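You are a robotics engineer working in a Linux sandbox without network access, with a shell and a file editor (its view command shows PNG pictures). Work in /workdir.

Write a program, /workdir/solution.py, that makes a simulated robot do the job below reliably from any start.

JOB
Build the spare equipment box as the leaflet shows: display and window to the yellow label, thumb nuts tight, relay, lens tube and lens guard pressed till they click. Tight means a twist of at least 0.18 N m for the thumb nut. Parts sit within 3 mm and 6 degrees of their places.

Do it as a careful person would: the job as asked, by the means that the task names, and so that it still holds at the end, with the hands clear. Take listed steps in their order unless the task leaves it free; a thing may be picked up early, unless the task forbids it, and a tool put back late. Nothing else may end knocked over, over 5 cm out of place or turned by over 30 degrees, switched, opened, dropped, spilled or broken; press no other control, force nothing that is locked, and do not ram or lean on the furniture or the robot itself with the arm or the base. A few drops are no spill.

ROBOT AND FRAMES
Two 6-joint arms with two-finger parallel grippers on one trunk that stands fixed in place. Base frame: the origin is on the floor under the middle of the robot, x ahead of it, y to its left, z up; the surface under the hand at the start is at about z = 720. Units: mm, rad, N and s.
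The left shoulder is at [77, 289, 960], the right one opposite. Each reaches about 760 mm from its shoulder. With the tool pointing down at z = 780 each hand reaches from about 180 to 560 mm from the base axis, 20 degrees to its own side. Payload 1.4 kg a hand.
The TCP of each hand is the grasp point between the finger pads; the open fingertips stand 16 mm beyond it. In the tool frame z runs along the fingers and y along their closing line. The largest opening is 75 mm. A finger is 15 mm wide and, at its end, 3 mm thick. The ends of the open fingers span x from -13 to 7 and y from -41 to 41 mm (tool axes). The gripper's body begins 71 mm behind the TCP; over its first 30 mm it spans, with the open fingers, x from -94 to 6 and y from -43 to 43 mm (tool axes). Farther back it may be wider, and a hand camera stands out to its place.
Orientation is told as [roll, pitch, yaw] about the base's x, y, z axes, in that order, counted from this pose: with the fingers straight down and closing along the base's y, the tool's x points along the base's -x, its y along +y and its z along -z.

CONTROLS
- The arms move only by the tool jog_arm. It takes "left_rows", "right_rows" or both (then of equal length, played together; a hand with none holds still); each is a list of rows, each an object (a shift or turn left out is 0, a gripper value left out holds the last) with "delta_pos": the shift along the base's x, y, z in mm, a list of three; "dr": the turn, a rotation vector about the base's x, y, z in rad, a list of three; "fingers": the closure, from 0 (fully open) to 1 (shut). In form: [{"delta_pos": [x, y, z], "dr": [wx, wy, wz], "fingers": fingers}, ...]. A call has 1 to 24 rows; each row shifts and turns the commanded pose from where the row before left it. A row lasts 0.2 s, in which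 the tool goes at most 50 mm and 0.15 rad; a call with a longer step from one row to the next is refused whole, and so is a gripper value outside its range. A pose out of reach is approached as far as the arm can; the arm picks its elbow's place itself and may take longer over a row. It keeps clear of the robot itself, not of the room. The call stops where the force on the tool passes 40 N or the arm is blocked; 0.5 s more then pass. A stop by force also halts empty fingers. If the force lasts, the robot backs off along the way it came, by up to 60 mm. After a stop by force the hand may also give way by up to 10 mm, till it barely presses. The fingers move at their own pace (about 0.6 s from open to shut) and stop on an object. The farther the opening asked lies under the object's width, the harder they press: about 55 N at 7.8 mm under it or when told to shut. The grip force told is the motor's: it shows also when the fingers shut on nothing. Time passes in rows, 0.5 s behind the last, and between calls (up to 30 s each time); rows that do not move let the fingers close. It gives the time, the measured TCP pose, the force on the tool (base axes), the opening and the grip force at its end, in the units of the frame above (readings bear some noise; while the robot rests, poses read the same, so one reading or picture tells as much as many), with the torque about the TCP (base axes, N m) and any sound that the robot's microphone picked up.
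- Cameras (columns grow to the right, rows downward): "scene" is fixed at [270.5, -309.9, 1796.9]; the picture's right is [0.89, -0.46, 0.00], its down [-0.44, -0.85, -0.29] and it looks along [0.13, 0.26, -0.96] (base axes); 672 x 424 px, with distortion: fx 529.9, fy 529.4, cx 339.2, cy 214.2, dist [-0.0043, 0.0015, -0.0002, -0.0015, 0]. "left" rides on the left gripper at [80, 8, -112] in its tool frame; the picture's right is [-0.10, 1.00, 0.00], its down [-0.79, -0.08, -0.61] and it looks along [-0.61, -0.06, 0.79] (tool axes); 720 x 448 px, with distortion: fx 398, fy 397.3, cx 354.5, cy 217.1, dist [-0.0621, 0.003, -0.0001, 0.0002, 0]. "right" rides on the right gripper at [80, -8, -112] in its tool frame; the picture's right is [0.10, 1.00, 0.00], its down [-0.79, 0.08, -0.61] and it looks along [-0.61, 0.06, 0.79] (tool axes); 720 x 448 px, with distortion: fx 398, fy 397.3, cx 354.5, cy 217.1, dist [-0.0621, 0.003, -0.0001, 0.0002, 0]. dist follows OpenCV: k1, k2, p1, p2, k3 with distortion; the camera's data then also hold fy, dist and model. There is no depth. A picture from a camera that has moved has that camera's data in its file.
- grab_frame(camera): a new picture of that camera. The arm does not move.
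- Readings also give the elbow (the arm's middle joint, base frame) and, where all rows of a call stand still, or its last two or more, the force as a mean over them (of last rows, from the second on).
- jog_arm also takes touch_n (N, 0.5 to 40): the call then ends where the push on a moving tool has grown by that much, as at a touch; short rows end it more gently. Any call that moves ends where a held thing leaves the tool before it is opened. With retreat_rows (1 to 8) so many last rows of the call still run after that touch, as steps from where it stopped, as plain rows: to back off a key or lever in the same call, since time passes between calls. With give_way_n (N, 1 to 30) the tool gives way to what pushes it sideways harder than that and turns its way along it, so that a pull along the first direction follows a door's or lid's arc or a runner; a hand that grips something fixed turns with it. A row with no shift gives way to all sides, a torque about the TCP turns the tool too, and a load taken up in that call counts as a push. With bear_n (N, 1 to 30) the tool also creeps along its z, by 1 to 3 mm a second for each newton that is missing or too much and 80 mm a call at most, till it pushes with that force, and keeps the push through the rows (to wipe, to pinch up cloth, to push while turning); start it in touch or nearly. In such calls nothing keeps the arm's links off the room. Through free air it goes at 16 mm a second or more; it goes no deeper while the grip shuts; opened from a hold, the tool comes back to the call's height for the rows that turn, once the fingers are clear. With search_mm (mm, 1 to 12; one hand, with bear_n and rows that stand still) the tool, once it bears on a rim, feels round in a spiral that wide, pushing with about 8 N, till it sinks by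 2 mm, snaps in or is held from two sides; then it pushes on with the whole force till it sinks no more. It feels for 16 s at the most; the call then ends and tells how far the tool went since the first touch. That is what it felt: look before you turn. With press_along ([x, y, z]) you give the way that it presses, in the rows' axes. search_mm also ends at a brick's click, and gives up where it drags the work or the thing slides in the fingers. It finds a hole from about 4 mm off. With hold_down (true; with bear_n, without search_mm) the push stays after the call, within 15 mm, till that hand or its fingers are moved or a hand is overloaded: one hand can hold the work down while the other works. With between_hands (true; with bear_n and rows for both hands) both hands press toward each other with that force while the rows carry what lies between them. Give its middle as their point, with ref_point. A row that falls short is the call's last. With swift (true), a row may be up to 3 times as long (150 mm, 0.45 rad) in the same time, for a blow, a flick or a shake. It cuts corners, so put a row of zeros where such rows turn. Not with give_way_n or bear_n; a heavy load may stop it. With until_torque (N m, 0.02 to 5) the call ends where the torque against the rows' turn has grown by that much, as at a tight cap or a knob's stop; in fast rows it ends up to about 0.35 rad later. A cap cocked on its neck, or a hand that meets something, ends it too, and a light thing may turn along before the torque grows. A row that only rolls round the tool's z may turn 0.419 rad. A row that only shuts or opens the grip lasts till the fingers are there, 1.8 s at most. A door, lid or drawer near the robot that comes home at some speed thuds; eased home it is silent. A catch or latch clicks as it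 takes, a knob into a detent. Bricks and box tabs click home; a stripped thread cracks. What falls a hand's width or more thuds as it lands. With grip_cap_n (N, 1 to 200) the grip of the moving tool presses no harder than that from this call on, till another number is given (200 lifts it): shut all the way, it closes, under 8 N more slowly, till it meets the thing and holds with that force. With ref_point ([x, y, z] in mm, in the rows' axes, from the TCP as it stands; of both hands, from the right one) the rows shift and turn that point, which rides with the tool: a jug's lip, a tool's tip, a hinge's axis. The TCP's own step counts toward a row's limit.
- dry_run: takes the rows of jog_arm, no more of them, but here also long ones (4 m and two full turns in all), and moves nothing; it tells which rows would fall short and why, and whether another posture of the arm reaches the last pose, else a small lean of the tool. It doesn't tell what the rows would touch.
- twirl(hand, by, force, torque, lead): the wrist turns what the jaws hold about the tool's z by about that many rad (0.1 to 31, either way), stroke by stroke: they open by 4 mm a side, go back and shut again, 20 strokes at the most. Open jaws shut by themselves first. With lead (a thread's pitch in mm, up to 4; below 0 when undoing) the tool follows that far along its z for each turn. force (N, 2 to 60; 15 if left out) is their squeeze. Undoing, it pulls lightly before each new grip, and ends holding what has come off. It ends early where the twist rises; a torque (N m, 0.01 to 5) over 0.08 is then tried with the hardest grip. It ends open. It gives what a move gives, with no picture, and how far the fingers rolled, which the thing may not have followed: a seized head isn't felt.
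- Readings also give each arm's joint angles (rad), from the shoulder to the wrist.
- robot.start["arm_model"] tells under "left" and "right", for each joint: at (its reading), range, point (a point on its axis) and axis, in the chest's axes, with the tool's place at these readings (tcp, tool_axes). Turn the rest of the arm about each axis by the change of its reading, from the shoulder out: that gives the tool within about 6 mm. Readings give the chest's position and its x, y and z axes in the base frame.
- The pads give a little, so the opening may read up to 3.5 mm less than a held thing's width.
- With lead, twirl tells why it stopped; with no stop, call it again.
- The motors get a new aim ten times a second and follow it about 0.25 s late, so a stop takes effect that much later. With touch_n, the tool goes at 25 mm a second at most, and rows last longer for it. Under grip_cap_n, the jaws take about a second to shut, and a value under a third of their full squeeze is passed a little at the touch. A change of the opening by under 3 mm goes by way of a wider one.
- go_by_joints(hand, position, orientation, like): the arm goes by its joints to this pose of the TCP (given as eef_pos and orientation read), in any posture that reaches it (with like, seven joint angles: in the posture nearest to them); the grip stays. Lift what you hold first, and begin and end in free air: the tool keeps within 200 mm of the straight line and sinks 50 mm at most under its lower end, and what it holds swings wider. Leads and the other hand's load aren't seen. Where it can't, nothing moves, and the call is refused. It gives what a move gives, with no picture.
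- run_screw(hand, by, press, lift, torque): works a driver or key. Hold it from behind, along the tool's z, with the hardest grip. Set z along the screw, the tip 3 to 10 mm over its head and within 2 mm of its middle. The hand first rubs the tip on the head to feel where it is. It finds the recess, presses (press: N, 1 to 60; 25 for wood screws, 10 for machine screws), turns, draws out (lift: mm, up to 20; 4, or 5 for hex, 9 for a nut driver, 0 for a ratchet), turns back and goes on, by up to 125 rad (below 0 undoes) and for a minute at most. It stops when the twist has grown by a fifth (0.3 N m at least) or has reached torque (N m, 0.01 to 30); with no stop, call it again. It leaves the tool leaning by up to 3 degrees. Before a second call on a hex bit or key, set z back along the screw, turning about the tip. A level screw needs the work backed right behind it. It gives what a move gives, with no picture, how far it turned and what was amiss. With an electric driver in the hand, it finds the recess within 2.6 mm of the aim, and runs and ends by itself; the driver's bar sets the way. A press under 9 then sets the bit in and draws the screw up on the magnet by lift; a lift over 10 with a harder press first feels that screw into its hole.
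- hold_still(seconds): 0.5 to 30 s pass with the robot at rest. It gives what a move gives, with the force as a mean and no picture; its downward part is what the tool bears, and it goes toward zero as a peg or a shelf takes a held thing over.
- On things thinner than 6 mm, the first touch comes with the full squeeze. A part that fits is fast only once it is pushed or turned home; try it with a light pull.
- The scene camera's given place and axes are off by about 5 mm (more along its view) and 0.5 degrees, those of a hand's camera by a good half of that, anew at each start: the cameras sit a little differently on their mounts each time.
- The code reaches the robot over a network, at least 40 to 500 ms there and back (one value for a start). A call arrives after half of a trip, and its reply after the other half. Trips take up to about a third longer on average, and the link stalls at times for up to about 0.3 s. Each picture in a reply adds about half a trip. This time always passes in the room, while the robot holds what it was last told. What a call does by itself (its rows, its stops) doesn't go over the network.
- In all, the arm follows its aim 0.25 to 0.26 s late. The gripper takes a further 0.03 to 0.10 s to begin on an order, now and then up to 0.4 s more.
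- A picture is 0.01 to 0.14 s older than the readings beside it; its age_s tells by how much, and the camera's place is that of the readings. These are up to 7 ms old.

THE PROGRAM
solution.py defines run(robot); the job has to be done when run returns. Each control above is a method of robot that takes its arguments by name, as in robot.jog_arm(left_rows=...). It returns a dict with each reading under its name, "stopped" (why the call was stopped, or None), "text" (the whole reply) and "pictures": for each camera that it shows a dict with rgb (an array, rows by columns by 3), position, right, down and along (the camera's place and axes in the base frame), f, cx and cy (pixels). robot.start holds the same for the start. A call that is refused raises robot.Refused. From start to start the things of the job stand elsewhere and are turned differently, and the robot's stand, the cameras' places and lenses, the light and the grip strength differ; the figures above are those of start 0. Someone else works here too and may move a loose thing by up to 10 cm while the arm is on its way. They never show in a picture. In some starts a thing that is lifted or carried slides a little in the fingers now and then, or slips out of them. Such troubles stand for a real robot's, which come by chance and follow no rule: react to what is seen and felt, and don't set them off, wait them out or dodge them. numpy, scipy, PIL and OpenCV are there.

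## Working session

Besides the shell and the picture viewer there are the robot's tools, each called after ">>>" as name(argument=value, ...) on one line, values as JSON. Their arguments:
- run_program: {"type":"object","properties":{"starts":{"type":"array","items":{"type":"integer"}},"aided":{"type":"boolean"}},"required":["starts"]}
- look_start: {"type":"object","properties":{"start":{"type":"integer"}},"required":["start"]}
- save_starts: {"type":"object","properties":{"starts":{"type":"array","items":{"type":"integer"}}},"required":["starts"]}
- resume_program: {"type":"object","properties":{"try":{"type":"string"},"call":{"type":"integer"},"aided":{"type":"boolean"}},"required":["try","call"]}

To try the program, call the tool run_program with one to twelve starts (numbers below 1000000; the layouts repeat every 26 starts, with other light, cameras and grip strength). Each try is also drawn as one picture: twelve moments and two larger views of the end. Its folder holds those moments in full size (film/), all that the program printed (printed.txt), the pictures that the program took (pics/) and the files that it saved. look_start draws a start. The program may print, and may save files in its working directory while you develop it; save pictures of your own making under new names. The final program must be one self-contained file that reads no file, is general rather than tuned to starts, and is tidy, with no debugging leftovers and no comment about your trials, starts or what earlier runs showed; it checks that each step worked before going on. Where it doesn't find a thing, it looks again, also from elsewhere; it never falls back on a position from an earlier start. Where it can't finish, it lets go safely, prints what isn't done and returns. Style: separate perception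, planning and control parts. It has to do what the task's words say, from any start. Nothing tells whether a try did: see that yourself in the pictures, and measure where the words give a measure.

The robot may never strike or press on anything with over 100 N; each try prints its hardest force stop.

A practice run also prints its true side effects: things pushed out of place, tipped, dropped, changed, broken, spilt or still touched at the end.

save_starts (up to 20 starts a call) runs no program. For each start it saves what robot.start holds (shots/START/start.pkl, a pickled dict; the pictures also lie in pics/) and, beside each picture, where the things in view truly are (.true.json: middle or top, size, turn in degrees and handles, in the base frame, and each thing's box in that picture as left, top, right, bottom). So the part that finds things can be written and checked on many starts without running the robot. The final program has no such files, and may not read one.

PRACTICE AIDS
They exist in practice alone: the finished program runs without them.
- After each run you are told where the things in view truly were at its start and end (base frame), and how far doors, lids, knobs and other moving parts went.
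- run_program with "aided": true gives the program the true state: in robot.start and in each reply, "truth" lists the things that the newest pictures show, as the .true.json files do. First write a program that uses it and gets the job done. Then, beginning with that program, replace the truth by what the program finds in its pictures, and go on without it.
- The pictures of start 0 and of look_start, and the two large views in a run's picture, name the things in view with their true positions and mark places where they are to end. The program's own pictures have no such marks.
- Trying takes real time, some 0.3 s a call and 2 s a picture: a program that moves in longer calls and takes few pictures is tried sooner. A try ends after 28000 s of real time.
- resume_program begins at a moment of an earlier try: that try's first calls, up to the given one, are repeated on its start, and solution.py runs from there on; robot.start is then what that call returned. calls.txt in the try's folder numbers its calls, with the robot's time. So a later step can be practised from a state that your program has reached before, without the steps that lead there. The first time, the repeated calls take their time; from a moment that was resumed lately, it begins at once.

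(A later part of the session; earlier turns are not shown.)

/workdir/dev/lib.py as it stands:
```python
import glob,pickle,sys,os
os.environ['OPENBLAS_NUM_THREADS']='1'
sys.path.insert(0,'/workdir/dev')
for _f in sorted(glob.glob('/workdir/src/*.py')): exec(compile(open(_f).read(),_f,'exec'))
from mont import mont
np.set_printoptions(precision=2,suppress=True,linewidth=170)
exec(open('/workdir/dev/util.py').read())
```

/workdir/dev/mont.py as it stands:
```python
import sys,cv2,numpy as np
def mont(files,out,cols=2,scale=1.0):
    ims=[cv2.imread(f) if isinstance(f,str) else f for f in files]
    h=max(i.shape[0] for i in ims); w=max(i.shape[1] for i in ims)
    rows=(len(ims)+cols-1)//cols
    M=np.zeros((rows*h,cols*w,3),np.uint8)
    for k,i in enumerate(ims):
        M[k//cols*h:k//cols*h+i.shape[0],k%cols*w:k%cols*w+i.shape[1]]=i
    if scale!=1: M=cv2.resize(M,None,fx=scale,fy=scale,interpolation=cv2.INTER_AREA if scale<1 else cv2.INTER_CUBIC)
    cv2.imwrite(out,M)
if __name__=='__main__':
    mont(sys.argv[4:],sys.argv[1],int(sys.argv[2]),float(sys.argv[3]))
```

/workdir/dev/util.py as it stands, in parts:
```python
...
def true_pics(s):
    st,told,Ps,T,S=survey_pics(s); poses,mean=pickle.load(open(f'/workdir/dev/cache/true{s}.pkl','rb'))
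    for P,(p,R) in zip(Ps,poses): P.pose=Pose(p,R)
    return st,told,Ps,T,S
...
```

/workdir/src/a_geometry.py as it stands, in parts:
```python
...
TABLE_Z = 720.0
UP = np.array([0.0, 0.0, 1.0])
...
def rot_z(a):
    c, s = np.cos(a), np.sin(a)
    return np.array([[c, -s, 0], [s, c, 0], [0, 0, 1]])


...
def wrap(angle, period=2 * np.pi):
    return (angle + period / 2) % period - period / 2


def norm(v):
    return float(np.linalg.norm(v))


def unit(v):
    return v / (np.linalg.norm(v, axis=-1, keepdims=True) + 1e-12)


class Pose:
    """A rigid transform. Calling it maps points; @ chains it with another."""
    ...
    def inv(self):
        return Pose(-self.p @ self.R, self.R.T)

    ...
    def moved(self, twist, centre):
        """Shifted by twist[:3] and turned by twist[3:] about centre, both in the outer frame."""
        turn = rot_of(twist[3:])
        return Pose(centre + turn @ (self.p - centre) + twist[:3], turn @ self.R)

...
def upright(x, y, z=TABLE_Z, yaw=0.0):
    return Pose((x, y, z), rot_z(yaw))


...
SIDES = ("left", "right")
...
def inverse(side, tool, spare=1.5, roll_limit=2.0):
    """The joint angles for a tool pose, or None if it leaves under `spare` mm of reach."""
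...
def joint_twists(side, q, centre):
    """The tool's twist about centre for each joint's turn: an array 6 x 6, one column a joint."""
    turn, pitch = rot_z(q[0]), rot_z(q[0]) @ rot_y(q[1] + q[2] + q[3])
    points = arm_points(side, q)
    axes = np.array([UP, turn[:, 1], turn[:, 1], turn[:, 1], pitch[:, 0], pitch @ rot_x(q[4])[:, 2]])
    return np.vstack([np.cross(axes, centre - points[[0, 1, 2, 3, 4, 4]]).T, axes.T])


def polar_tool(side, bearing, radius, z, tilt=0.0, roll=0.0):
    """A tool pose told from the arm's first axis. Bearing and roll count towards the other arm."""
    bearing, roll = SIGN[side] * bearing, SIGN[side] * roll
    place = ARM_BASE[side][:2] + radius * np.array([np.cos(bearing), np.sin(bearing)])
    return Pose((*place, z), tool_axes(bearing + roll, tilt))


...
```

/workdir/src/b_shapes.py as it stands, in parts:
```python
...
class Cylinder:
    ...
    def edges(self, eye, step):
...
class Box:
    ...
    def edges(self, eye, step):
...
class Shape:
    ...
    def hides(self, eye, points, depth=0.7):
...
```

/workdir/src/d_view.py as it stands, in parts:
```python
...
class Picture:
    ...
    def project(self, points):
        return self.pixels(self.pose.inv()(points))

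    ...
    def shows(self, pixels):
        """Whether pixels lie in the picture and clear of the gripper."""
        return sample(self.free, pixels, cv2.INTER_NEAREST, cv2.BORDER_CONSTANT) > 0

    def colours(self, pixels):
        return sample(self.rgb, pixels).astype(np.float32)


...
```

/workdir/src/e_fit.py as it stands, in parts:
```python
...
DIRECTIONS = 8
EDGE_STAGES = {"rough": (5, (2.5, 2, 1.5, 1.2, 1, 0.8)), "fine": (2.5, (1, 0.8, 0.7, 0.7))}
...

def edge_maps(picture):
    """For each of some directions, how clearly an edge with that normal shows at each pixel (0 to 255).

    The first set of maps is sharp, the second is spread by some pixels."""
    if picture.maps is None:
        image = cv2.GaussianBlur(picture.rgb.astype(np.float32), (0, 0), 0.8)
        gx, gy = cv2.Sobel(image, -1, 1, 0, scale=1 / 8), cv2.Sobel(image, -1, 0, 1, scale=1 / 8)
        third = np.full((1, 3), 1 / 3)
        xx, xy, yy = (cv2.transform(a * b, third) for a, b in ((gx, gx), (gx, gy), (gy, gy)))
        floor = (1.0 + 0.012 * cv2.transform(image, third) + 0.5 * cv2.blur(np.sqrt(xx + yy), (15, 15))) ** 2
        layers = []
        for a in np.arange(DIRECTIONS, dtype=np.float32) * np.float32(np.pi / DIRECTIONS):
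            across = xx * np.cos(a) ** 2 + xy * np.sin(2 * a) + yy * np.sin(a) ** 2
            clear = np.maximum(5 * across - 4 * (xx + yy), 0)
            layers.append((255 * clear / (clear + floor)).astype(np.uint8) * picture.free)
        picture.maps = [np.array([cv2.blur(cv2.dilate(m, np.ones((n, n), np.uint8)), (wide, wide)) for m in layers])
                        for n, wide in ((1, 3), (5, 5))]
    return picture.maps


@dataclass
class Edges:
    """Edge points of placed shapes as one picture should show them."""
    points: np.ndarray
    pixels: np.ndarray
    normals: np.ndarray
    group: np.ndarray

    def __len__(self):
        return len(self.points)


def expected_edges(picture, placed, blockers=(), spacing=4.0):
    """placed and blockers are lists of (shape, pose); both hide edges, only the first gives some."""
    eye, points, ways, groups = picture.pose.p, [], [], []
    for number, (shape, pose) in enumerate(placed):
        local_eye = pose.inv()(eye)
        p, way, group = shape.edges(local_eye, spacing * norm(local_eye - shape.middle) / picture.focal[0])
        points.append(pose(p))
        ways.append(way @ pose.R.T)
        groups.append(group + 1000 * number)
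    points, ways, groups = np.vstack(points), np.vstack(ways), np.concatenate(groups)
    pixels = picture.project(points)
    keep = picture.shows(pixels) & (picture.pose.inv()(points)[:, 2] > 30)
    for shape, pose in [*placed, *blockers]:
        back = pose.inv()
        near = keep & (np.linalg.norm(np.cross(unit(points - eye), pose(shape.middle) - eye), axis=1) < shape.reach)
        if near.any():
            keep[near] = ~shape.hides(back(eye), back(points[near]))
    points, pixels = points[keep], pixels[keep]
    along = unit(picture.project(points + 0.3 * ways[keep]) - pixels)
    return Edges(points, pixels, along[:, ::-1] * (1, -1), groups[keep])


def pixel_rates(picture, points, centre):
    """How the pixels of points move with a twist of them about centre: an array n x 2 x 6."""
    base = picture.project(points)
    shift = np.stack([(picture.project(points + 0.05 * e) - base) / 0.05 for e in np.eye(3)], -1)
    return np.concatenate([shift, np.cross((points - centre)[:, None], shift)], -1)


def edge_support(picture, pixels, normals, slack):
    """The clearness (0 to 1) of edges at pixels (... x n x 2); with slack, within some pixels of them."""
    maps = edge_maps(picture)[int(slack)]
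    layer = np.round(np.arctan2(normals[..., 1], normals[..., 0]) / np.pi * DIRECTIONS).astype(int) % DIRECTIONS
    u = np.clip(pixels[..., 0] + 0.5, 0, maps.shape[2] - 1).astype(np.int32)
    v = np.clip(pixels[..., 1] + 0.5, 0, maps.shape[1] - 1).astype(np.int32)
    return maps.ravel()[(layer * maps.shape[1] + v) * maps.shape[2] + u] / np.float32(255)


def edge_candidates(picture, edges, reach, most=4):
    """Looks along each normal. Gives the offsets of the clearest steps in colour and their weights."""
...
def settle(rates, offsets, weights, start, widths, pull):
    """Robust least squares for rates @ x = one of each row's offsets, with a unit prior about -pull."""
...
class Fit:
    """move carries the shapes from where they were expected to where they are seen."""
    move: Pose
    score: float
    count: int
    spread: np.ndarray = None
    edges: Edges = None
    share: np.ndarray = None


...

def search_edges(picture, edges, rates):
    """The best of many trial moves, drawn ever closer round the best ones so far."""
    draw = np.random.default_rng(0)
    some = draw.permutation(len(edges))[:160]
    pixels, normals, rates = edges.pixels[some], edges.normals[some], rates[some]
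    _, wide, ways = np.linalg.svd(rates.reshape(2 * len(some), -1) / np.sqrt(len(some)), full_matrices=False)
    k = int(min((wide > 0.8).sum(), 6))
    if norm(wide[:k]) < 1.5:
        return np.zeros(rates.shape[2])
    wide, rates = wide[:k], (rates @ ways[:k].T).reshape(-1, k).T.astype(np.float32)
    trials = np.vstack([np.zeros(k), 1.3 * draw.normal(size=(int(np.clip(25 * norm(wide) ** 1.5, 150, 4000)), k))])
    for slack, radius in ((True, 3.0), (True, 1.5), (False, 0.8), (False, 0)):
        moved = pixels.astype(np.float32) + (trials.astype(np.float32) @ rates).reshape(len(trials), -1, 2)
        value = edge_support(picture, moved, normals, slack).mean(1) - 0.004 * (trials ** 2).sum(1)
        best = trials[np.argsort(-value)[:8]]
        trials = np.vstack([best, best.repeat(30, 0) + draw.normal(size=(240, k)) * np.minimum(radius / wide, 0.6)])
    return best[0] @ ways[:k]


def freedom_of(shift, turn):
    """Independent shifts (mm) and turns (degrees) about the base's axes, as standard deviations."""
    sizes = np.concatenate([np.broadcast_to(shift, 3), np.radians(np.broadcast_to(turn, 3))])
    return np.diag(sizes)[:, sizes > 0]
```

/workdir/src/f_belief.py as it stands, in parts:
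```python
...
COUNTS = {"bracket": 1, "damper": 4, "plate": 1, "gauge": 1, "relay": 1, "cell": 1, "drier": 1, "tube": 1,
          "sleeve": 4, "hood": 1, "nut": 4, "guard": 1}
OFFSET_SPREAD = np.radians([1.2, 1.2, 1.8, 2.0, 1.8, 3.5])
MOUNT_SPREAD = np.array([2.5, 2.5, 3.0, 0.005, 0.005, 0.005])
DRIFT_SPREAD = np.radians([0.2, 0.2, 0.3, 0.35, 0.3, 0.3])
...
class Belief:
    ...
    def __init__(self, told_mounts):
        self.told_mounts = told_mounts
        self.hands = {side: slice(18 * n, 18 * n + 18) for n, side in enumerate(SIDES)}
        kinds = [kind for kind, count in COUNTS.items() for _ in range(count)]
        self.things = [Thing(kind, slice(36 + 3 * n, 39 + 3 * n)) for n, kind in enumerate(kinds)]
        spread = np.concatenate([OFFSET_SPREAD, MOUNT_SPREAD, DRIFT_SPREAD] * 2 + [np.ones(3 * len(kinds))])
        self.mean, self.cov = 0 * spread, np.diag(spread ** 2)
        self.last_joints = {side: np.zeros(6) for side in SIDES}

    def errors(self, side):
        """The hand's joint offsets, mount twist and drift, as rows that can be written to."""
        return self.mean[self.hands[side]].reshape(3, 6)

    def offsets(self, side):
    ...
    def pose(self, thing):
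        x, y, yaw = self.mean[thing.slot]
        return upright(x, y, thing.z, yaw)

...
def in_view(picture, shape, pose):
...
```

View /workdir/view/m.png

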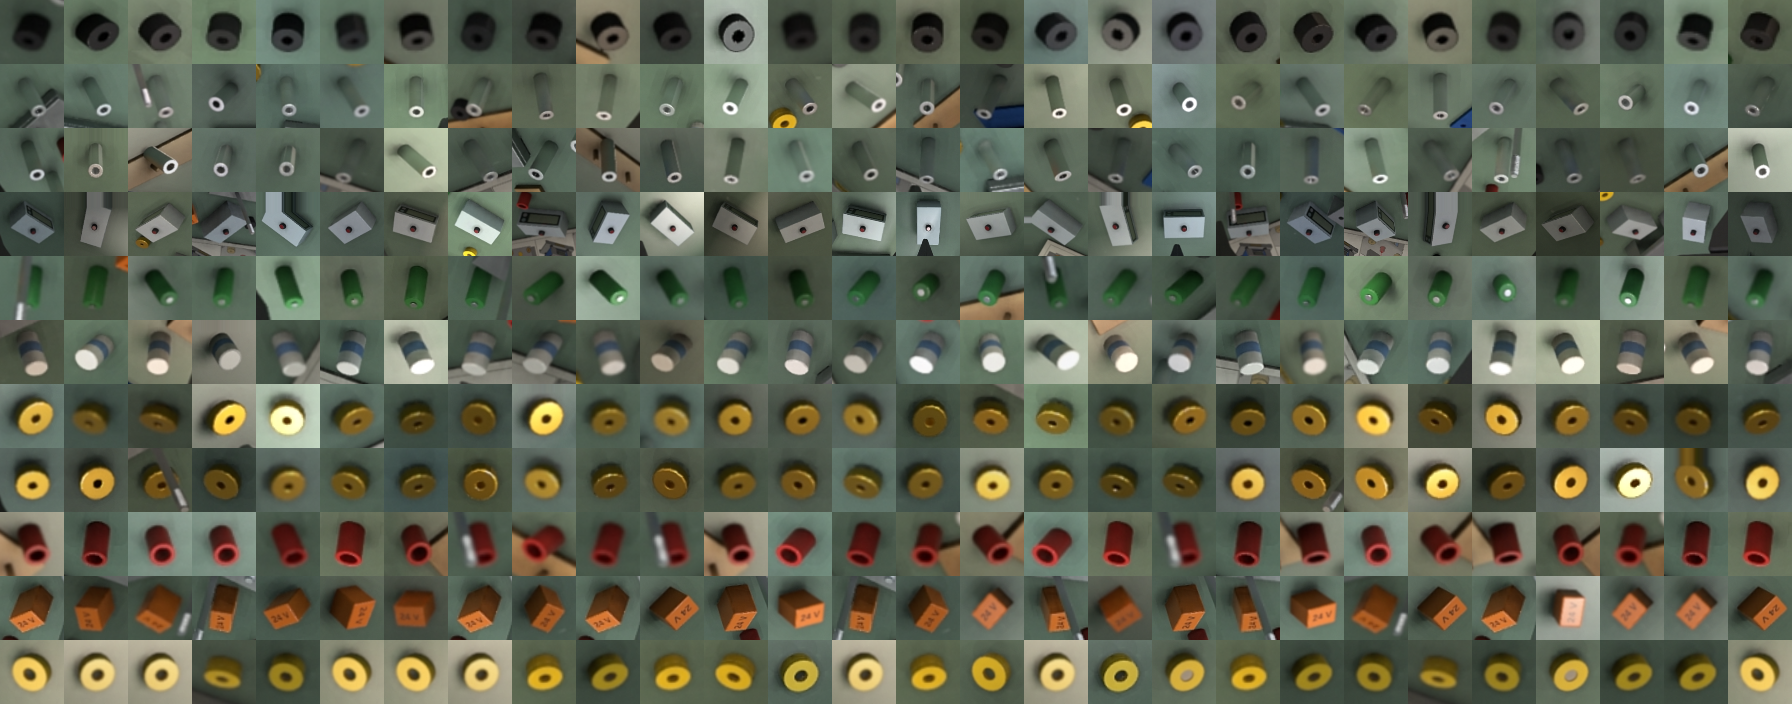

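```bash
cd /workdir && cat > dev/t6.py <<'E'
exec(open('/workdir/dev/lib.py').read())
import collections
G=collections.defaultdict(list); rng=np.random.default_rng(0)
gx=np.stack(np.meshgrid(np.arange(250,720,12.),np.arange(-550,330,12.),[720.]),-1).reshape(-1,3)
def tone(c,tab):
    l=np.log((c+6)/(tab+6)); return np.stack([l[...,0]-l[...,1],l[...,2]-l[...,1],l.mean(-1)],-1)
def ring(r,z,a0=0,half=np.pi,n=12):
    a=a0+np.linspace(-half,half,n); return np.stack([r*np.cos(a),r*np.sin(a),z+0*a],1)
for s in range(26,52):
    st,told,Ps,T,S=true_pics(s); placed=[(SHAPES[n],p) for n,p in T]
    for side in SIDES:
        C=np.vstack([P.colours(u[P.shows(u)&(P.pose.inv()(gx)[:,2]>50)]) for P in Ps if P.camera==side for u in [P.project(gx)]])
        tab=np.median(C,0); G['tablergb'].append(tab); G['table']+=list(tone(C[::50],tab))
        for P in Ps:
          if P.camera!=side: continue
          for n,p in T:
            e=p.inv()(P.pose.p); f=np.arctan2(e[1],e[0])
            if norm(e)>520 or P.pose.inv()(p.p)[2]<50: continue
            sp={'damper':dict(top=ring(6.7,14.7),side=ring(9.9,8,f,.7),hole=ring(1,14.7)),'sleeve':dict(top=ring(5.2,45.6),side=ring(6.9,25,f,.6),hole=ring(1,45.6)),
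             'nut':dict(top=ring(8.5,13.9),side=ring(12.4,9,f,.7),hole=ring(1,13.9),r4=ring(4,13.9)),'guard':dict(top=ring(8.5,13.2),side=ring(12.9,7,f,.7),hole=ring(1,13.2),r4=ring(4,13.2)),
             'cell':dict(top=ring(4.8,31),side=ring(6.8,18,f,.6)),'drier':dict(top=ring(4,32.8),side=ring(8.8,27,f,.6),band=ring(8.8,17,f,.6)),'tube':dict(top=ring(6.4,23.8),side=ring(7.8,13,f,.6)),
             'relay':dict(top=ring(7,30)),'gauge':dict(top=ring(15,35.4),nub=ring(1.5,41.5)),'plate':dict(top=ring(10,4.4)+[0,-26,0],wall=ring(8.6,14.6)+[3,29.3,0]),
             'hood':dict(top=ring(10,49.6)+[40,0,0],handle=ring(4,67)+[0,21,0]),'bracket':dict(top=ring(25,19.3),**({'label':np.array([[x,-52.5,z] for x in range(-30,31,10) for z in (7,14)])} if e[1]<-150 else {}))}[n]
            for k,X in sp.items():
                X=p(X); u=P.project(X); ok=P.shows(u)
                for sh,q in placed:
                    if q is not p and norm(q.p-p.p)<200: ok&=~sh.hides(q.inv()(P.pose.p),q.inv()(X))
                if ok.all(): G[n+'.'+k].append(np.median(tone(P.colours(u),tab),0))
for k in sorted(G):
    A=np.array(G[k]); print(f'{k:14s}',len(A),*[np.percentile(A[:,i],[3,50,97]).round(2) for i in range(3)])
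E
python3 dev/t6.py
```

```text
bracket.label  107 [0.13 0.19 0.25] [-0.91 -0.61 -0.4 ] [-0.85 -0.63 -0.32]
bracket.top    161 [0.08 0.12 0.16] [0.06 0.09 0.13] [-0.02  0.2   0.66]
cell.side      160 [-0.66 -0.6  -0.49] [-0.61 -0.55 -0.48] [-1.29 -0.89 -0.54]
cell.top       158 [-0.53 -0.42 -0.17] [-0.51 -0.4  -0.22] [-0.46 -0.18  0.28]
damper.hole    689 [0.03 0.15 0.28] [-0.04  0.1   0.21] [-2.7  -2.09 -1.23]
damper.side    646 [0.01 0.08 0.16] [-0.03  0.06  0.13] [-2.01 -1.59 -1.19]
damper.top     640 [0.08 0.13 0.19] [0.02 0.1  0.15] [-0.86 -0.56  0.34]
drier.band     160 [-0.2  -0.13 -0.06] [0.18 0.28 0.35] [-0.81 -0.37  0.1 ]
drier.side     163 [0.03 0.1  0.17] [-0.06  0.02  0.07] [-0.3   0.12  0.59]
drier.top      165 [0.07 0.14 0.17] [0.03 0.07 0.14] [0.61 0.81 1.16]
gauge.nub      121 [0.4  0.8  1.13] [0.11 0.14 0.21] [-0.81 -0.54  0.03]
gauge.top      108 [0.04 0.07 0.12] [0.1  0.13 0.15] [0.23 0.45 0.71]
guard.hole     12 [0.13 0.28 0.44] [-1.26 -0.28 -0.06] [-0.86 -0.65  0.12]
guard.r4       12 [0.29 0.31 0.4 ] [-1.74 -1.02 -0.35] [-0.84 -0.33  0.17]
guard.side     12 [0.24 0.29 0.34] [-1.3  -1.2  -1.02] [-0.98 -0.66 -0.37]
guard.top      12 [0.26 0.31 0.34] [-1.4  -1.17 -0.43] [0.05 0.24 0.67]
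hood.handle    93 [0.07 0.12 0.15] [0.08 0.12 0.15] [-1.   -0.78 -0.35]
hood.top       90 [0.07 0.13 0.16] [0.09 0.13 0.16] [-0.08  0.16  0.68]
nut.hole       374 [0.41 0.62 0.82] [-1.87 -1.32 -0.67] [-1.94 -1.48 -0.87]
nut.r4         367 [0.18 0.37 0.41] [-0.96 -0.81 -0.38] [-0.6  -0.26  0.62]
nut.side       348 [0.18 0.23 0.35] [-1.36 -1.14 -0.71] [-1.34 -1.1  -0.8 ]
nut.top        350 [0.15 0.37 0.41] [-1.05 -0.95 -0.34] [-0.62 -0.27  0.78]
plate.top      129 [-0.64 -0.58 -0.44] [0.62 0.68 0.72] [-0.63 -0.33  0.11]
plate.wall     144 [-0.01  0.05  0.13] [0.12 0.23 0.32] [-0.81 -0.62 -0.35]
relay.top      26 [0.55 0.75 0.78] [-0.81 -0.67 -0.22] [-0.19  0.    0.37]
sleeve.hole    681 [0.06 0.12 0.19] [0.02 0.09 0.14] [-1.   -0.41  0.14]
sleeve.side    674 [-0.09 -0.03  0.05] [-0.08 -0.03  0.04] [-0.33 -0.1   0.15]
sleeve.top     667 [0.05 0.12 0.15] [0.05 0.09 0.15] [0.31 0.63 1.09]
table          12294 [-0.33 -0.02  0.3 ] [-0.23 -0.02  0.54] [-0.94 -0.    0.6 ]
tablergb       52 [ 66.71  84.5  110.47] [ 73.65  93.   126.94] [ 63.    84.5  110.47]
tube.side      29 [0.99 1.19 1.36] [-0.14 -0.08 -0.01] [-1.25 -1.05 -0.64]
tube.top       26 [0.7  0.99 1.18] [-0.07  0.02  0.05] [-0.48 -0.12  0.18]
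```

```bash
cd /workdir && python3 - <<'E'
s=open('src/e_fit.py').read()
old=s[s.index('@dataclass\nclass Fit'):s.index('def search_edges')]
s=s.replace(old,'''@dataclass
class Fit:
    """A shape's pose as seen, the share of its edges that show there, and their number."""
    pose: Pose
    score: float = 0.0
    count: int = 0

    @property
    def weight(self):
        return self.score * self.count / (self.count + 25)


def fit_shape(pictures, shape, pose, freedom, blockers=(), centre=None, search=True):
    """Moves a shape onto its edges in pictures whose cameras are known.

    freedom (6 x k) holds the twists about centre that are one standard deviation each."""
    centre = pose(shape.middle) if centre is None else centre
    total, fit = np.zeros(freedom.shape[1]), Fit(pose)
    for stage in ("search", "rough", "fine", "fine")[0 if search else 1:]:
        views = [(p, expected_edges(p, [(shape, fit.pose)], blockers)) for p in pictures]
        views = [(p, e, pixel_rates(p, e.points, centre + freedom[:3] @ total) @ freedom) for p, e in views if len(e) > 5]
        if not views:
            return Fit(pose)
        if stage == "search":
            total = search_edges(*max(views, key=lambda view: len(view[1])))
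        else:
            reach, widths = EDGE_STAGES[stage]
            across = np.vstack([(e.normals[:, :, None] * rates).sum(1) for _, e, rates in views])
            offsets, weights = map(np.vstack, zip(*[edge_candidates(p, e, reach) for p, e, _ in views]))
            step, share, _ = settle(across, offsets, weights, 0 * total, widths, total)
            total, fit.score, fit.count = total + step, float(share.mean()), len(share)
        fit.pose = pose.moved(freedom @ total, centre)
    return fit


''')
s=s.replace('''    spread: np.ndarray = None
''','')
s=s.replace('''def edge_maps(picture):
    """For each of some directions, how clearly an edge with that normal shows at each pixel (0 to 255).

    The first set of maps is sharp, the second is spread by some pixels."""
    if picture.maps is None:
        image = cv2.GaussianBlur(picture.rgb.astype(np.float32), (0, 0), 0.8)
''','''XXX''')
old=s[s.index('XXX'):s.index('@dataclass\nclass Edges')]
s=s.replace(old,'''def edge_layers(rgb, free):
    """For each of some directions, how clearly an edge with that normal shows at each pixel (0 to 255)."""
    image = cv2.GaussianBlur(rgb.astype(np.float32), (0, 0), 0.8)
    gx, gy = cv2.Sobel(image, -1, 1, 0, scale=1 / 8), cv2.Sobel(image, -1, 0, 1, scale=1 / 8)
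    third = np.full((1, 3), 1 / 3)
    xx, xy, yy = (cv2.transform(a * b, third) for a, b in ((gx, gx), (gx, gy), (gy, gy)))
    floor = (1.0 + 0.012 * cv2.transform(image, third) + 0.5 * cv2.blur(np.sqrt(xx + yy), (15, 15))) ** 2
    for a in np.arange(DIRECTIONS, dtype=np.float32) * np.float32(np.pi / DIRECTIONS):
        across = xx * np.cos(a) ** 2 + xy * np.sin(2 * a) + yy * np.sin(a) ** 2
        clear = np.maximum(5 * across - 4 * (xx + yy), 0)
        yield (255 * clear / (clear + floor)).astype(np.uint8) * free


def layer_of(normals):
    return np.round(np.arctan2(normals[..., 1], normals[..., 0]) / np.pi * DIRECTIONS).astype(int) % DIRECTIONS


def edge_maps(picture):
    """The picture's edge layers, once nearly sharp and once spread by some pixels."""
    if picture.maps is None:
        layers = list(edge_layers(picture.rgb, picture.free))
        picture.maps = [np.array([cv2.blur(cv2.dilate(m, np.ones((n, n), np.uint8)), (wide, wide)) for m in layers])
                        for n, wide in ((1, 3), (5, 5))]
    return picture.maps


''')
s=s.replace('''    layer = np.round(np.arctan2(normals[..., 1], normals[..., 0]) / np.pi * DIRECTIONS).astype(int) % DIRECTIONS
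    u =''','''    u =''').replace("[(layer * maps.shape[1]","[(layer_of(normals) * maps.shape[1]")
s=s.replace('''        back = pose.inv()
        near = keep & (np.linalg.norm(np.cross(unit(points - eye), pose(shape.middle) - eye), axis=1) < shape.reach)
        if near.any():
            keep[near] = ~shape.hides(back(eye), back(points[near]))
''','''YYY''')
s=s.replace('''    keep = picture.shows(pixels) & (picture.pose.inv()(points)[:, 2] > 30)
    for shape, pose in [*placed, *blockers]:
YYY''','''    keep = visible(picture, points, [*placed, *blockers])
''')
s=s.replace('''def expected_edges(''','''def visible(picture, points, blockers):
    """Which points the picture shows, given the shapes that stand in the way."""
    eye, local = picture.pose.p, picture.pose.inv()(points)
    keep, rays = picture.shows(picture.pixels(local)) & (local[:, 2] > 30), unit(points - eye)
    for shape, pose in blockers:
        middle = pose(shape.middle) - eye
        near = keep & (middle @ middle - (rays @ middle) ** 2 < shape.reach ** 2)
        if near.any():
            back = pose.inv()
            keep[near] = ~shape.hides(back(eye), back(points[near]))
    return keep


def expected_edges(''')
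s=s.replace('''    pixels = picture.project(points)
    keep = visible(picture, points, [*placed, *blockers])
    points, pixels = points[keep], pixels[keep]
''','''    keep = visible(picture, points, [*placed, *blockers])
    points, pixels = points[keep], picture.project(points[keep])
''')
open('src/e_fit.py','w').write(s)

s=open('src/f_belief.py').read()
s=s.replace("OFFSET_SPREAD = np.radians([1.2, 1.2, 1.8, 2.0, 1.8, 3.5])\n","OFFSET_SPREAD = np.radians([2.0, 3.0, 3.5, 4.0, 3.0, 3.0])\nTCP_SPREAD = 5.0\n")
s=s.replace('''        spread = np.concatenate([OFFSET_SPREAD, MOUNT_SPREAD, DRIFT_SPREAD] * 2 + [np.ones(3 * len(kinds))])
        self.mean, self.cov = 0 * spread, np.diag(spread ** 2)
        self.last_joints = {side: np.zeros(6) for side in SIDES}
''','''        spread = np.concatenate([OFFSET_SPREAD, MOUNT_SPREAD, DRIFT_SPREAD] * 2 + [np.ones(3 * len(kinds))])
        self.mean, self.cov = 0 * spread, np.diag(spread ** 2)
        self.last_joints = {side: np.zeros(6) for side in SIDES}
        for side, hand in self.hands.items():
            tool = polar_tool(side, 0.5, 380, 800)
            rates = joint_twists(side, inverse(side, tool), tool.p)[:3] / TCP_SPREAD
            self.cov[hand, hand][:6, :6] = np.linalg.inv(np.diag(OFFSET_SPREAD ** -2.0) + rates.T @ rates)
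''')
open('src/f_belief.py','w').write(s)
E
cat > src/g_detect.py <<'E'
# ======================================================================================
# Perception: finding parts by colour and outline
# ======================================================================================

# Colours are told against the table's: log(red / green), log(blue / green), log(brightness).
ANY = 9.0
TONES = {
    "black": ((-0.1, 0.35), (-0.1, 0.3), (-ANY, -0.95)),
    "charcoal": ((0.03, 0.35), (0.0, 0.25), (-ANY, -0.25)),
    "grey": ((0.0, 0.25), (0.02, 0.22), (-0.35, ANY)),
    "white": ((-0.02, 0.3), (-0.05, 0.22), (0.1, ANY)),
    "yellow": ((0.05, 0.55), (-ANY, -0.28), (-ANY, ANY)),
    "orange": ((0.5, 1.15), (-ANY, -0.18), (-ANY, ANY)),
    "red": ((0.55, ANY), (-0.3, 0.3), (-ANY, ANY)),
    "green": ((-ANY, -0.22), (-ANY, -0.22), (-ANY, ANY)),
    "slate": ((-0.32, -0.02), (0.14, 0.45), (-1.1, ANY)),
    "blue": ((-ANY, -0.3), (0.42, ANY), (-ANY, ANY)),
}
# Where each kind shows which colour: (colours, radius, height, on a side or on top, middle).
PAINTS = {
    "damper": [("black", 9.9, 8, "side"), ("black charcoal grey", 6.7, 14.7, "top")],
    "sleeve": [("white", 5.2, 45.6, "top")],
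    "nut": [("yellow", 8.5, 13.9, "top"), ("yellow", 12.4, 9, "side")],
    "guard": [("yellow", 8.5, 13.2, "top"), ("yellow", 12.9, 7, "side")],
    "cell": [("green", 6.8, 12, "side"), ("green", 6.8, 24, "side")],
    "drier": [("slate", 8.8, 17, "side"), ("white", 4, 32.8, "top")],
    "tube": [("red", 7.8, 13, "side"), ("red", 6.4, 23.8, "top")],
    "relay": [("orange", 6, 30.1, "top")],
    "gauge": [("grey white", 14, 35.4, "top"), ("red", 1.2, 41.5, "top")],
    "plate": [("blue", 12, 4.4, "top", GAUGE_SEAT)],
    "hood": [("grey white", 10, 49.6, "top", (40, 0)), ("grey white", 10, 49.6, "top", (-40, 0)),
             ("black charcoal", 3, 66.9, "top", (0, HOOD_HANDLE_Y))],
    "bracket": [("grey white", 28, 19.3, "top")],
}
# For the small kinds: the colours of the blob that gives one away, its radius and its height.
BLOBS = {"damper": ("black charcoal", 9, 9), "nut": ("yellow", 12, 10), "guard": ("yellow", 12, 9),
         "cell": ("green", 6.5, 17), "drier": ("slate", 5.5, 22), "tube": ("red", 7.5, 14),
         "relay": ("orange", 10, 17), "sleeve": (None, 7, 45.6)}
# For the large kinds: the height of the face whose outline gives one away.
FACES = {"bracket": 19.3, "hood": 49.6, "plate": 4.4, "gauge": 35.4}


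class Grid:
    """Square cells over a part of the table. Maps on it have a row for each y and a column for each x."""

    def __init__(self, low, high, cell=2.0):
        self.low, self.cell = np.array(low, float), cell
        self.size = tuple(int(n) for n in np.ceil((np.array(high) - self.low) / cell / 8) * 8)

    def place(self, column, row):
        return self.low + self.cell * np.stack([column, row], -1)

    def cells(self, points):
        return (points[..., :2] - self.low) / self.cell

    def points(self):
        return self.place(*np.meshgrid(*map(np.arange, self.size)))

    def pixels(self, picture, z):
        """Each cell's pixel at the level z, and whether the picture shows it."""
        coarse = self.place(*np.meshgrid(*[np.arange(-4.5, n + 8, 8) for n in self.size]))
        local = picture.pose.inv()(np.dstack([coarse, np.full(coarse.shape[:2], z)]))
        pixels = np.where(local[..., 2:] > 40, picture.pixels(local), -1e4).astype(np.float32)
        pixels = cv2.resize(pixels, None, fx=8, fy=8)[8:-8, 8:-8]
        return pixels, cv2.remap(picture.free, pixels, None, cv2.INTER_NEAREST)


WORK_AREA = Grid((180, -720), (860, 520))


def table_colour(pictures):
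    """The table's colour as one camera sees it."""
    points = Grid((260, -540), (700, 320), 16).points().reshape(-1, 2)
    points = np.column_stack([points, np.full(len(points), TABLE_Z)])
    return np.median(np.vstack([p.colours(p.project(points[visible(p, points, ())])) for p in pictures]), 0)


def tones_of(picture, rgb):
    r, g, b = np.moveaxis(np.log((rgb + np.float32(6)) / (picture.table + 6).astype(np.float32)), -1, 0)
    return r - g, b - g, (r + g + b) / 3


def likeness(tones, names):
    """How well tones match one of the named colours, from 0 to 1."""
    def one(name):
        inside = [np.minimum(tone - low, high - tone) / soft
                  for tone, (low, high), soft in zip(tones, TONES[name], (0.06, 0.06, 0.2))]
        return np.clip(np.minimum.reduce(inside) + 0.5, 0, 1)
    return np.maximum.reduce([one(name) for name in names.split()])


def paint_points(pose, eye, radius, z, face, middle=(0, 0)):
    away = pose.inv()(eye)
    a = np.arctan2(away[1], away[0]) + np.linspace(-1, 1, 9) * (0.7 if face == "side" else 2.8)
    return pose(np.column_stack([middle[0] + radius * np.cos(a), middle[1] + radius * np.sin(a), 0 * a + z]))


def seen_tones(picture, points, blockers=()):
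    return tones_of(picture, picture.colours(picture.project(points[visible(picture, points, blockers)])))


def colour_match(pictures, kind, pose, blockers=()):
    """How well the pictures show the kind's colours at this pose, from 0 to 1."""
    matches = []
    for names, *place in PAINTS[kind]:
        values = np.concatenate([likeness(seen_tones(p, paint_points(pose, p.pose.p, *place), blockers), names)
                                 for p in pictures])
        matches.append((values.sum() + 0.5) / (len(values) + 1))
    return float(np.mean(matches) + min(matches)) / 2


def ring_mean(image, cell, inner, outer):
    n = int(outer / cell + 1)
    radius = np.hypot(*np.mgrid[-n:n + 1, -n:n + 1]) * cell
    kernel = np.clip(np.minimum(outer - radius, radius - inner) / cell + 0.5, 0, 1)
    return cv2.filter2D(image, -1, (kernel / kernel.sum()).astype(np.float32))


def peaks(image, width, least, most):
    """Columns and rows of the highest local maxima."""
    rows, columns = np.nonzero((image >= cv2.dilate(image, np.ones((width, width), np.uint8))) & (image > least))
    order = np.argsort(-image[rows, columns])[:most]
    return columns[order], rows[order]


def blob_guesses(picture, kind, grid):
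    """Poses at which a small part's colour shows as a blob of about its size."""
    names, radius, z = BLOBS[kind]
    pixels, shown = grid.pixels(picture, TABLE_Z + z)
    tones = tones_of(picture, cv2.remap(picture.rgb, pixels, None, cv2.INTER_LINEAR))
    if names:
        cue = cv2.GaussianBlur(likeness(tones, names) * shown, (0, 0), 0.3 * radius / grid.cell)
        value = ring_mean(cue, grid.cell, -9, radius) - 1.2 * ring_mean(cue, grid.cell, 1.7 * radius, 2.2 * radius)
    else:
        hole, rim, outside = (ring_mean(tones[2], grid.cell, *r) for r in ((-9, 2), (4, 6.5), (8.5, 11)))
        value = 2 * (rim - np.maximum(hole, outside)) * (rim > -0.1)
    value *= shown * (np.linalg.norm(grid.points() - picture.pose.p[:2], axis=-1) < 1.8 * (picture.pose.p[2] - TABLE_Z))
    return [upright(*place) for place in grid.place(*peaks(value, 9, 0.25, COUNTS[kind] + 5))]


def face_guesses(pictures, kind, grid, most=6):
    """Poses at which the outline of a large part's face shows in the pictures taken together."""
    z, sums, weights = FACES[kind], 0.0, 0.4
    for picture in pictures:
        pixels, shown = grid.pixels(picture, TABLE_Z + z)
        shown = cv2.erode(shown, np.ones((3, 3), np.uint8))
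        layers = edge_layers(cv2.remap(picture.rgb, pixels, None, cv2.INTER_LINEAR, borderMode=cv2.BORDER_REPLICATE), shown)
        sums = sums + np.array([cv2.dilate(layer, np.ones((3, 3), np.uint8)) for layer in layers], np.float32)
        weights = weights + shown.astype(np.float32)
    layers = np.pad(sums / weights / 255, ((0, 0), (64, 64), (64, 64)))
    points, ways, _ = SHAPES[kind].edges(1e4 * UP, 9.0)
    face = np.abs(points[:, 2] - z) < 0.1
    yaws = np.linspace(-np.pi, np.pi, 2 * int(SHAPES[kind].reach * 0.6), endpoint=False)
    best, best_yaw = np.zeros(grid.size[::-1], np.float32), np.zeros(grid.size[::-1])
    for yaw in yaws:
        shifts = np.round(points[face] @ rot_z(yaw).T / grid.cell).astype(int) + 64
        value = np.zeros_like(best)
        for (column, row, _), layer in zip(shifts, layer_of(ways[face] @ rot_z(yaw + np.pi / 2).T)):
            value += layers[layer, row:row + grid.size[1], column:column + grid.size[0]]
        best_yaw[value > best] = yaw
        best = np.maximum(best, value)
    columns, rows = peaks(cv2.blur(best, (3, 3)), 11, 0.15 * face.sum(), most)
    return [upright(*place, yaw=yaw) for place, yaw in zip(grid.place(columns, rows), best_yaw[rows, columns])]


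def yaws_to_try(kind):
    return np.arange(4) * np.pi / 4 if kind == "relay" else (0, np.pi) if kind in ("plate", "hood") else (0,)


def check_guess(pictures, kind, guess, blockers=(), shift=3.0):
    """Fits a part near a guess. The fit's score also counts its colours."""
    shape = SHAPES[kind]
    pictures = [p for p in pictures if in_view(p, shape, guess)]
    freedom = freedom_of((shift, shift, 0), (0, 0, 15 if kind == "relay" else 3 if kind in FACES else 0))
    fits = [fit_shape(pictures, shape, guess @ Pose(R=rot_z(yaw)), freedom, blockers) for yaw in yaws_to_try(kind)]
    fit = max(fits, key=lambda f: f.score)
    if fit.count:
        fit.score *= colour_match(pictures, kind, fit.pose, blockers)
    return fit


def find(pictures, kind, grid=WORK_AREA, blockers=()):
    """All places that look like a part of this kind, the likeliest first."""
    if kind in FACES:
        guesses = face_guesses(pictures, kind, grid)
    else:
        guesses = [guess for picture in pictures for guess in blob_guesses(picture, kind, grid)]
        guesses = [g for n, g in enumerate(guesses) if all(norm(g.p - other.p) > 5 for other in guesses[:n])]
    fits = sorted((check_guess(pictures, kind, guess, blockers) for guess in guesses), key=lambda fit: -fit.weight)
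    return [f for n, f in enumerate(fits) if f.count and all(norm(f.pose.p - other.pose.p) > 10 for other in fits[:n])]


E
cat >> dev/util.py <<'E'
def set_tables(Ps):
    for side in SIDES:
        c=table_colour([P for P in Ps if P.camera==side])
        for P in Ps:
            if P.camera==side: P.table=c
E
cat > dev/t7.py <<'E'
exec(open('/workdir/dev/lib.py').read())
import collections,time
G=collections.defaultdict(list)
for s in map(int,sys.argv[1:]):
    st,told,Ps,T,S=true_pics(s); set_tables(Ps); placed=[(SHAPES[n],p) for n,p in T]; t0=time.time()
    for P in Ps:
        for kind in ('damper','sleeve','cell','drier','nut','tube','relay'):
            F=find([P],kind); mine=[p for n,p in T if n==kind]
            for p in mine:
                X=p(SHAPES[kind].middle+np.array([[0,0,0],[8,0,8],[-8,0,-8],[0,8,8],[0,-8,8]]))
                if visible(P,X,[b for b in placed if b[1] is not p]).all() and norm(p.p[:2]-P.pose.p[:2])<1.7*(P.pose.p[2]-720):
                    G[kind,'hit'].append(max([f.weight for f in F if norm(f.pose.p-p.p)<6]+[0]))
            if len(mine)==COUNTS[kind]:
                G[kind,'false'].append(max([f.weight for f in F if all(norm(f.pose.p-p.p)>6 for p in mine)]+[0]))
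    t1=time.time()
    for kind in FACES:
        F=find(Ps,kind); p=[p for n,p in T if n==kind][0]
        print(s,kind,[(round(f.weight,2),round(norm(f.pose.p-p.p),1),round(np.degrees(wrap(f.pose.yaw-p.yaw)))) for f in F[:2]],end=' ')
    print(round(t1-t0),round(time.time()-t1),flush=True)
for k in sorted(G): print(k,len(G[k]),np.percentile(G[k],[2,10,25,50,75,90,98,100]).round(2))
E
(python3 dev/t7.py 26 28 35 44 > /tmp/a.txt & python3 dev/t7.py 40 41 48 51 > /tmp/b.txt; wait); cat /tmp/a.txt /tmp/b.txt
```

```text
26 bracket [(0.66, 0.4, 0), (0.15, 450.6, -22)] 26 hood [(0.48, 0.3, 0), (0.1, 820.9, -97)] 26 plate [(0.61, 0.1, 0), (0.0, 263.6, 175)] 26 gauge [(0.61, 0.7, -180), (0.05, 607.9, 22)] 30 29
28 bracket [(0.63, 0.3, 0), (0.2, 43.8, -180)] 28 hood [(0.56, 1.1, 0), (0.12, 24.6, -90)] 28 plate [(0.67, 0.5, 0), (0.27, 25.2, -91)] 28 gauge [(0.28, 2.0, -180), (0.06, 812.1, 8)] 23 25
35 bracket [(0.64, 0.3, 180), (0.13, 481.2, 1)] 35 hood [(0.4, 0.4, 0), (0.09, 554.8, 166)] 35 plate [(0.63, 0.2, -1), (0.0, 264.0, -30)] 35 gauge [(0.39, 1.3, 0), (0.03, 658.9, -17)] 27 31
44 bracket [(0.72, 0.1, 180), (0.23, 116.0, 0)] 44 hood [(0.43, 0.4, 0), (0.19, 25.6, 90)] 44 plate [(0.76, 0.7, 0), (0.18, 30.1, -3)] 44 gauge [(0.62, 0.7, 0), (0.05, 656.9, -175)] 34 38
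('cell', 'false') 96 [0.   0.   0.   0.   0.   0.1  0.24 0.27]
('cell', 'hit') 31 [0.   0.31 0.4  0.48 0.52 0.54 0.55 0.56]
('damper', 'false') 96 [0.03 0.05 0.08 0.12 0.17 0.21 0.25 0.29]
('damper', 'hit') 123 [0.32 0.41 0.46 0.5  0.54 0.56 0.58 0.59]
('drier', 'false') 96 [0.   0.   0.   0.01 0.02 0.05 0.06 0.08]
('drier', 'hit') 34 [0.   0.17 0.33 0.38 0.42 0.46 0.51 0.52]
('nut', 'false') 96 [0.   0.   0.05 0.12 0.28 0.33 0.38 0.39]
('nut', 'hit') 95 [0.25 0.38 0.41 0.44 0.48 0.51 0.54 0.55]
('relay', 'false') 72 [0.   0.   0.   0.   0.   0.12 0.28 0.38]
('relay', 'hit') 18 [0.01 0.26 0.42 0.47 0.52 0.54 0.56 0.56]
('sleeve', 'false') 96 [0.02 0.07 0.1  0.13 0.17 0.21 0.23 0.3 ]
('sleeve', 'hit') 119 [0.   0.35 0.39 0.45 0.52 0.57 0.6  0.61]
('tube', 'false') 72 [0.   0.   0.   0.   0.   0.02 0.11 0.29]
('tube', 'hit') 22 [0.11 0.28 0.34 0.46 0.5  0.53 0.55 0.56]
40 bracket [(0.68, 0.5, 180), (0.23, 115.8, 0)] 40 hood [(0.6, 0.5, 0), (0.09, 678.7, -7)] 40 plate [(0.63, 1.6, 0), (0.0, 271.6, -178)] 40 gauge [(0.54, 0.6, 0), (0.07, 483.7, 105)] 32 30
41 bracket [(0.67, 0.3, 0), (0.13, 484.6, 177)] 41 hood [(0.44, 0.8, 0), (0.07, 219.7, 162)] 41 plate [(0.74, 0.1, 0), (0.0, 277.9, -144)] 41 gauge [(0.54, 0.5, 0), (0.05, 590.2, 64)] 24 26
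48 bracket [(0.7, 0.2, -180), (0.18, 44.2, 0)] 48 hood [(0.49, 0.4, 0), (0.09, 25.7, 90)] 48 plate [(0.68, 0.4, 0), (0.0, 305.3, 92)] 48 gauge [(0.37, 0.7, 0), (0.05, 655.4, -162)] 27 32
51 bracket [(0.75, 0.2, -180), (0.17, 42.1, -180)] 51 hood [(0.61, 0.3, 0), (0.08, 689.5, 180)] 51 plate [(0.77, 0.4, 0), (0.32, 52.1, -180)] 51 gauge [(0.75, 0.5, -180), (0.06, 736.7, -15)] 29 40
('cell', 'false') 96 [0.   0.   0.   0.   0.   0.05 0.26 0.3 ]
('cell', 'hit') 22 [0.16 0.39 0.46 0.5  0.53 0.55 0.56 0.56]
('damper', 'false') 96 [0.04 0.06 0.08 0.12 0.16 0.22 0.25 0.51]
('damper', 'hit') 126 [0.   0.38 0.44 0.5  0.55 0.57 0.59 0.6 ]
('drier', 'false') 96 [0.   0.   0.   0.   0.03 0.05 0.07 0.36]
('drier', 'hit') 35 [0.   0.22 0.29 0.38 0.41 0.44 0.47 0.49]
('nut', 'false') 48 [0.   0.   0.03 0.09 0.3  0.33 0.36 0.41]
('nut', 'hit') 76 [0.3  0.39 0.41 0.45 0.49 0.51 0.54 0.54]
('relay', 'false') 48 [0.   0.   0.   0.   0.   0.08 0.2  0.21]
('relay', 'hit') 11 [0.08 0.42 0.43 0.45 0.48 0.49 0.53 0.54]
('sleeve', 'false') 96 [0.01 0.08 0.11 0.15 0.19 0.45 0.5  0.53]
('sleeve', 'hit') 116 [0.   0.   0.43 0.48 0.53 0.57 0.6  0.61]
('tube', 'false') 48 [0.   0.   0.   0.   0.   0.03 0.04 0.05]
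('tube', 'hit') 14 [0.39 0.43 0.46 0.48 0.54 0.55 0.56 0.56]
```

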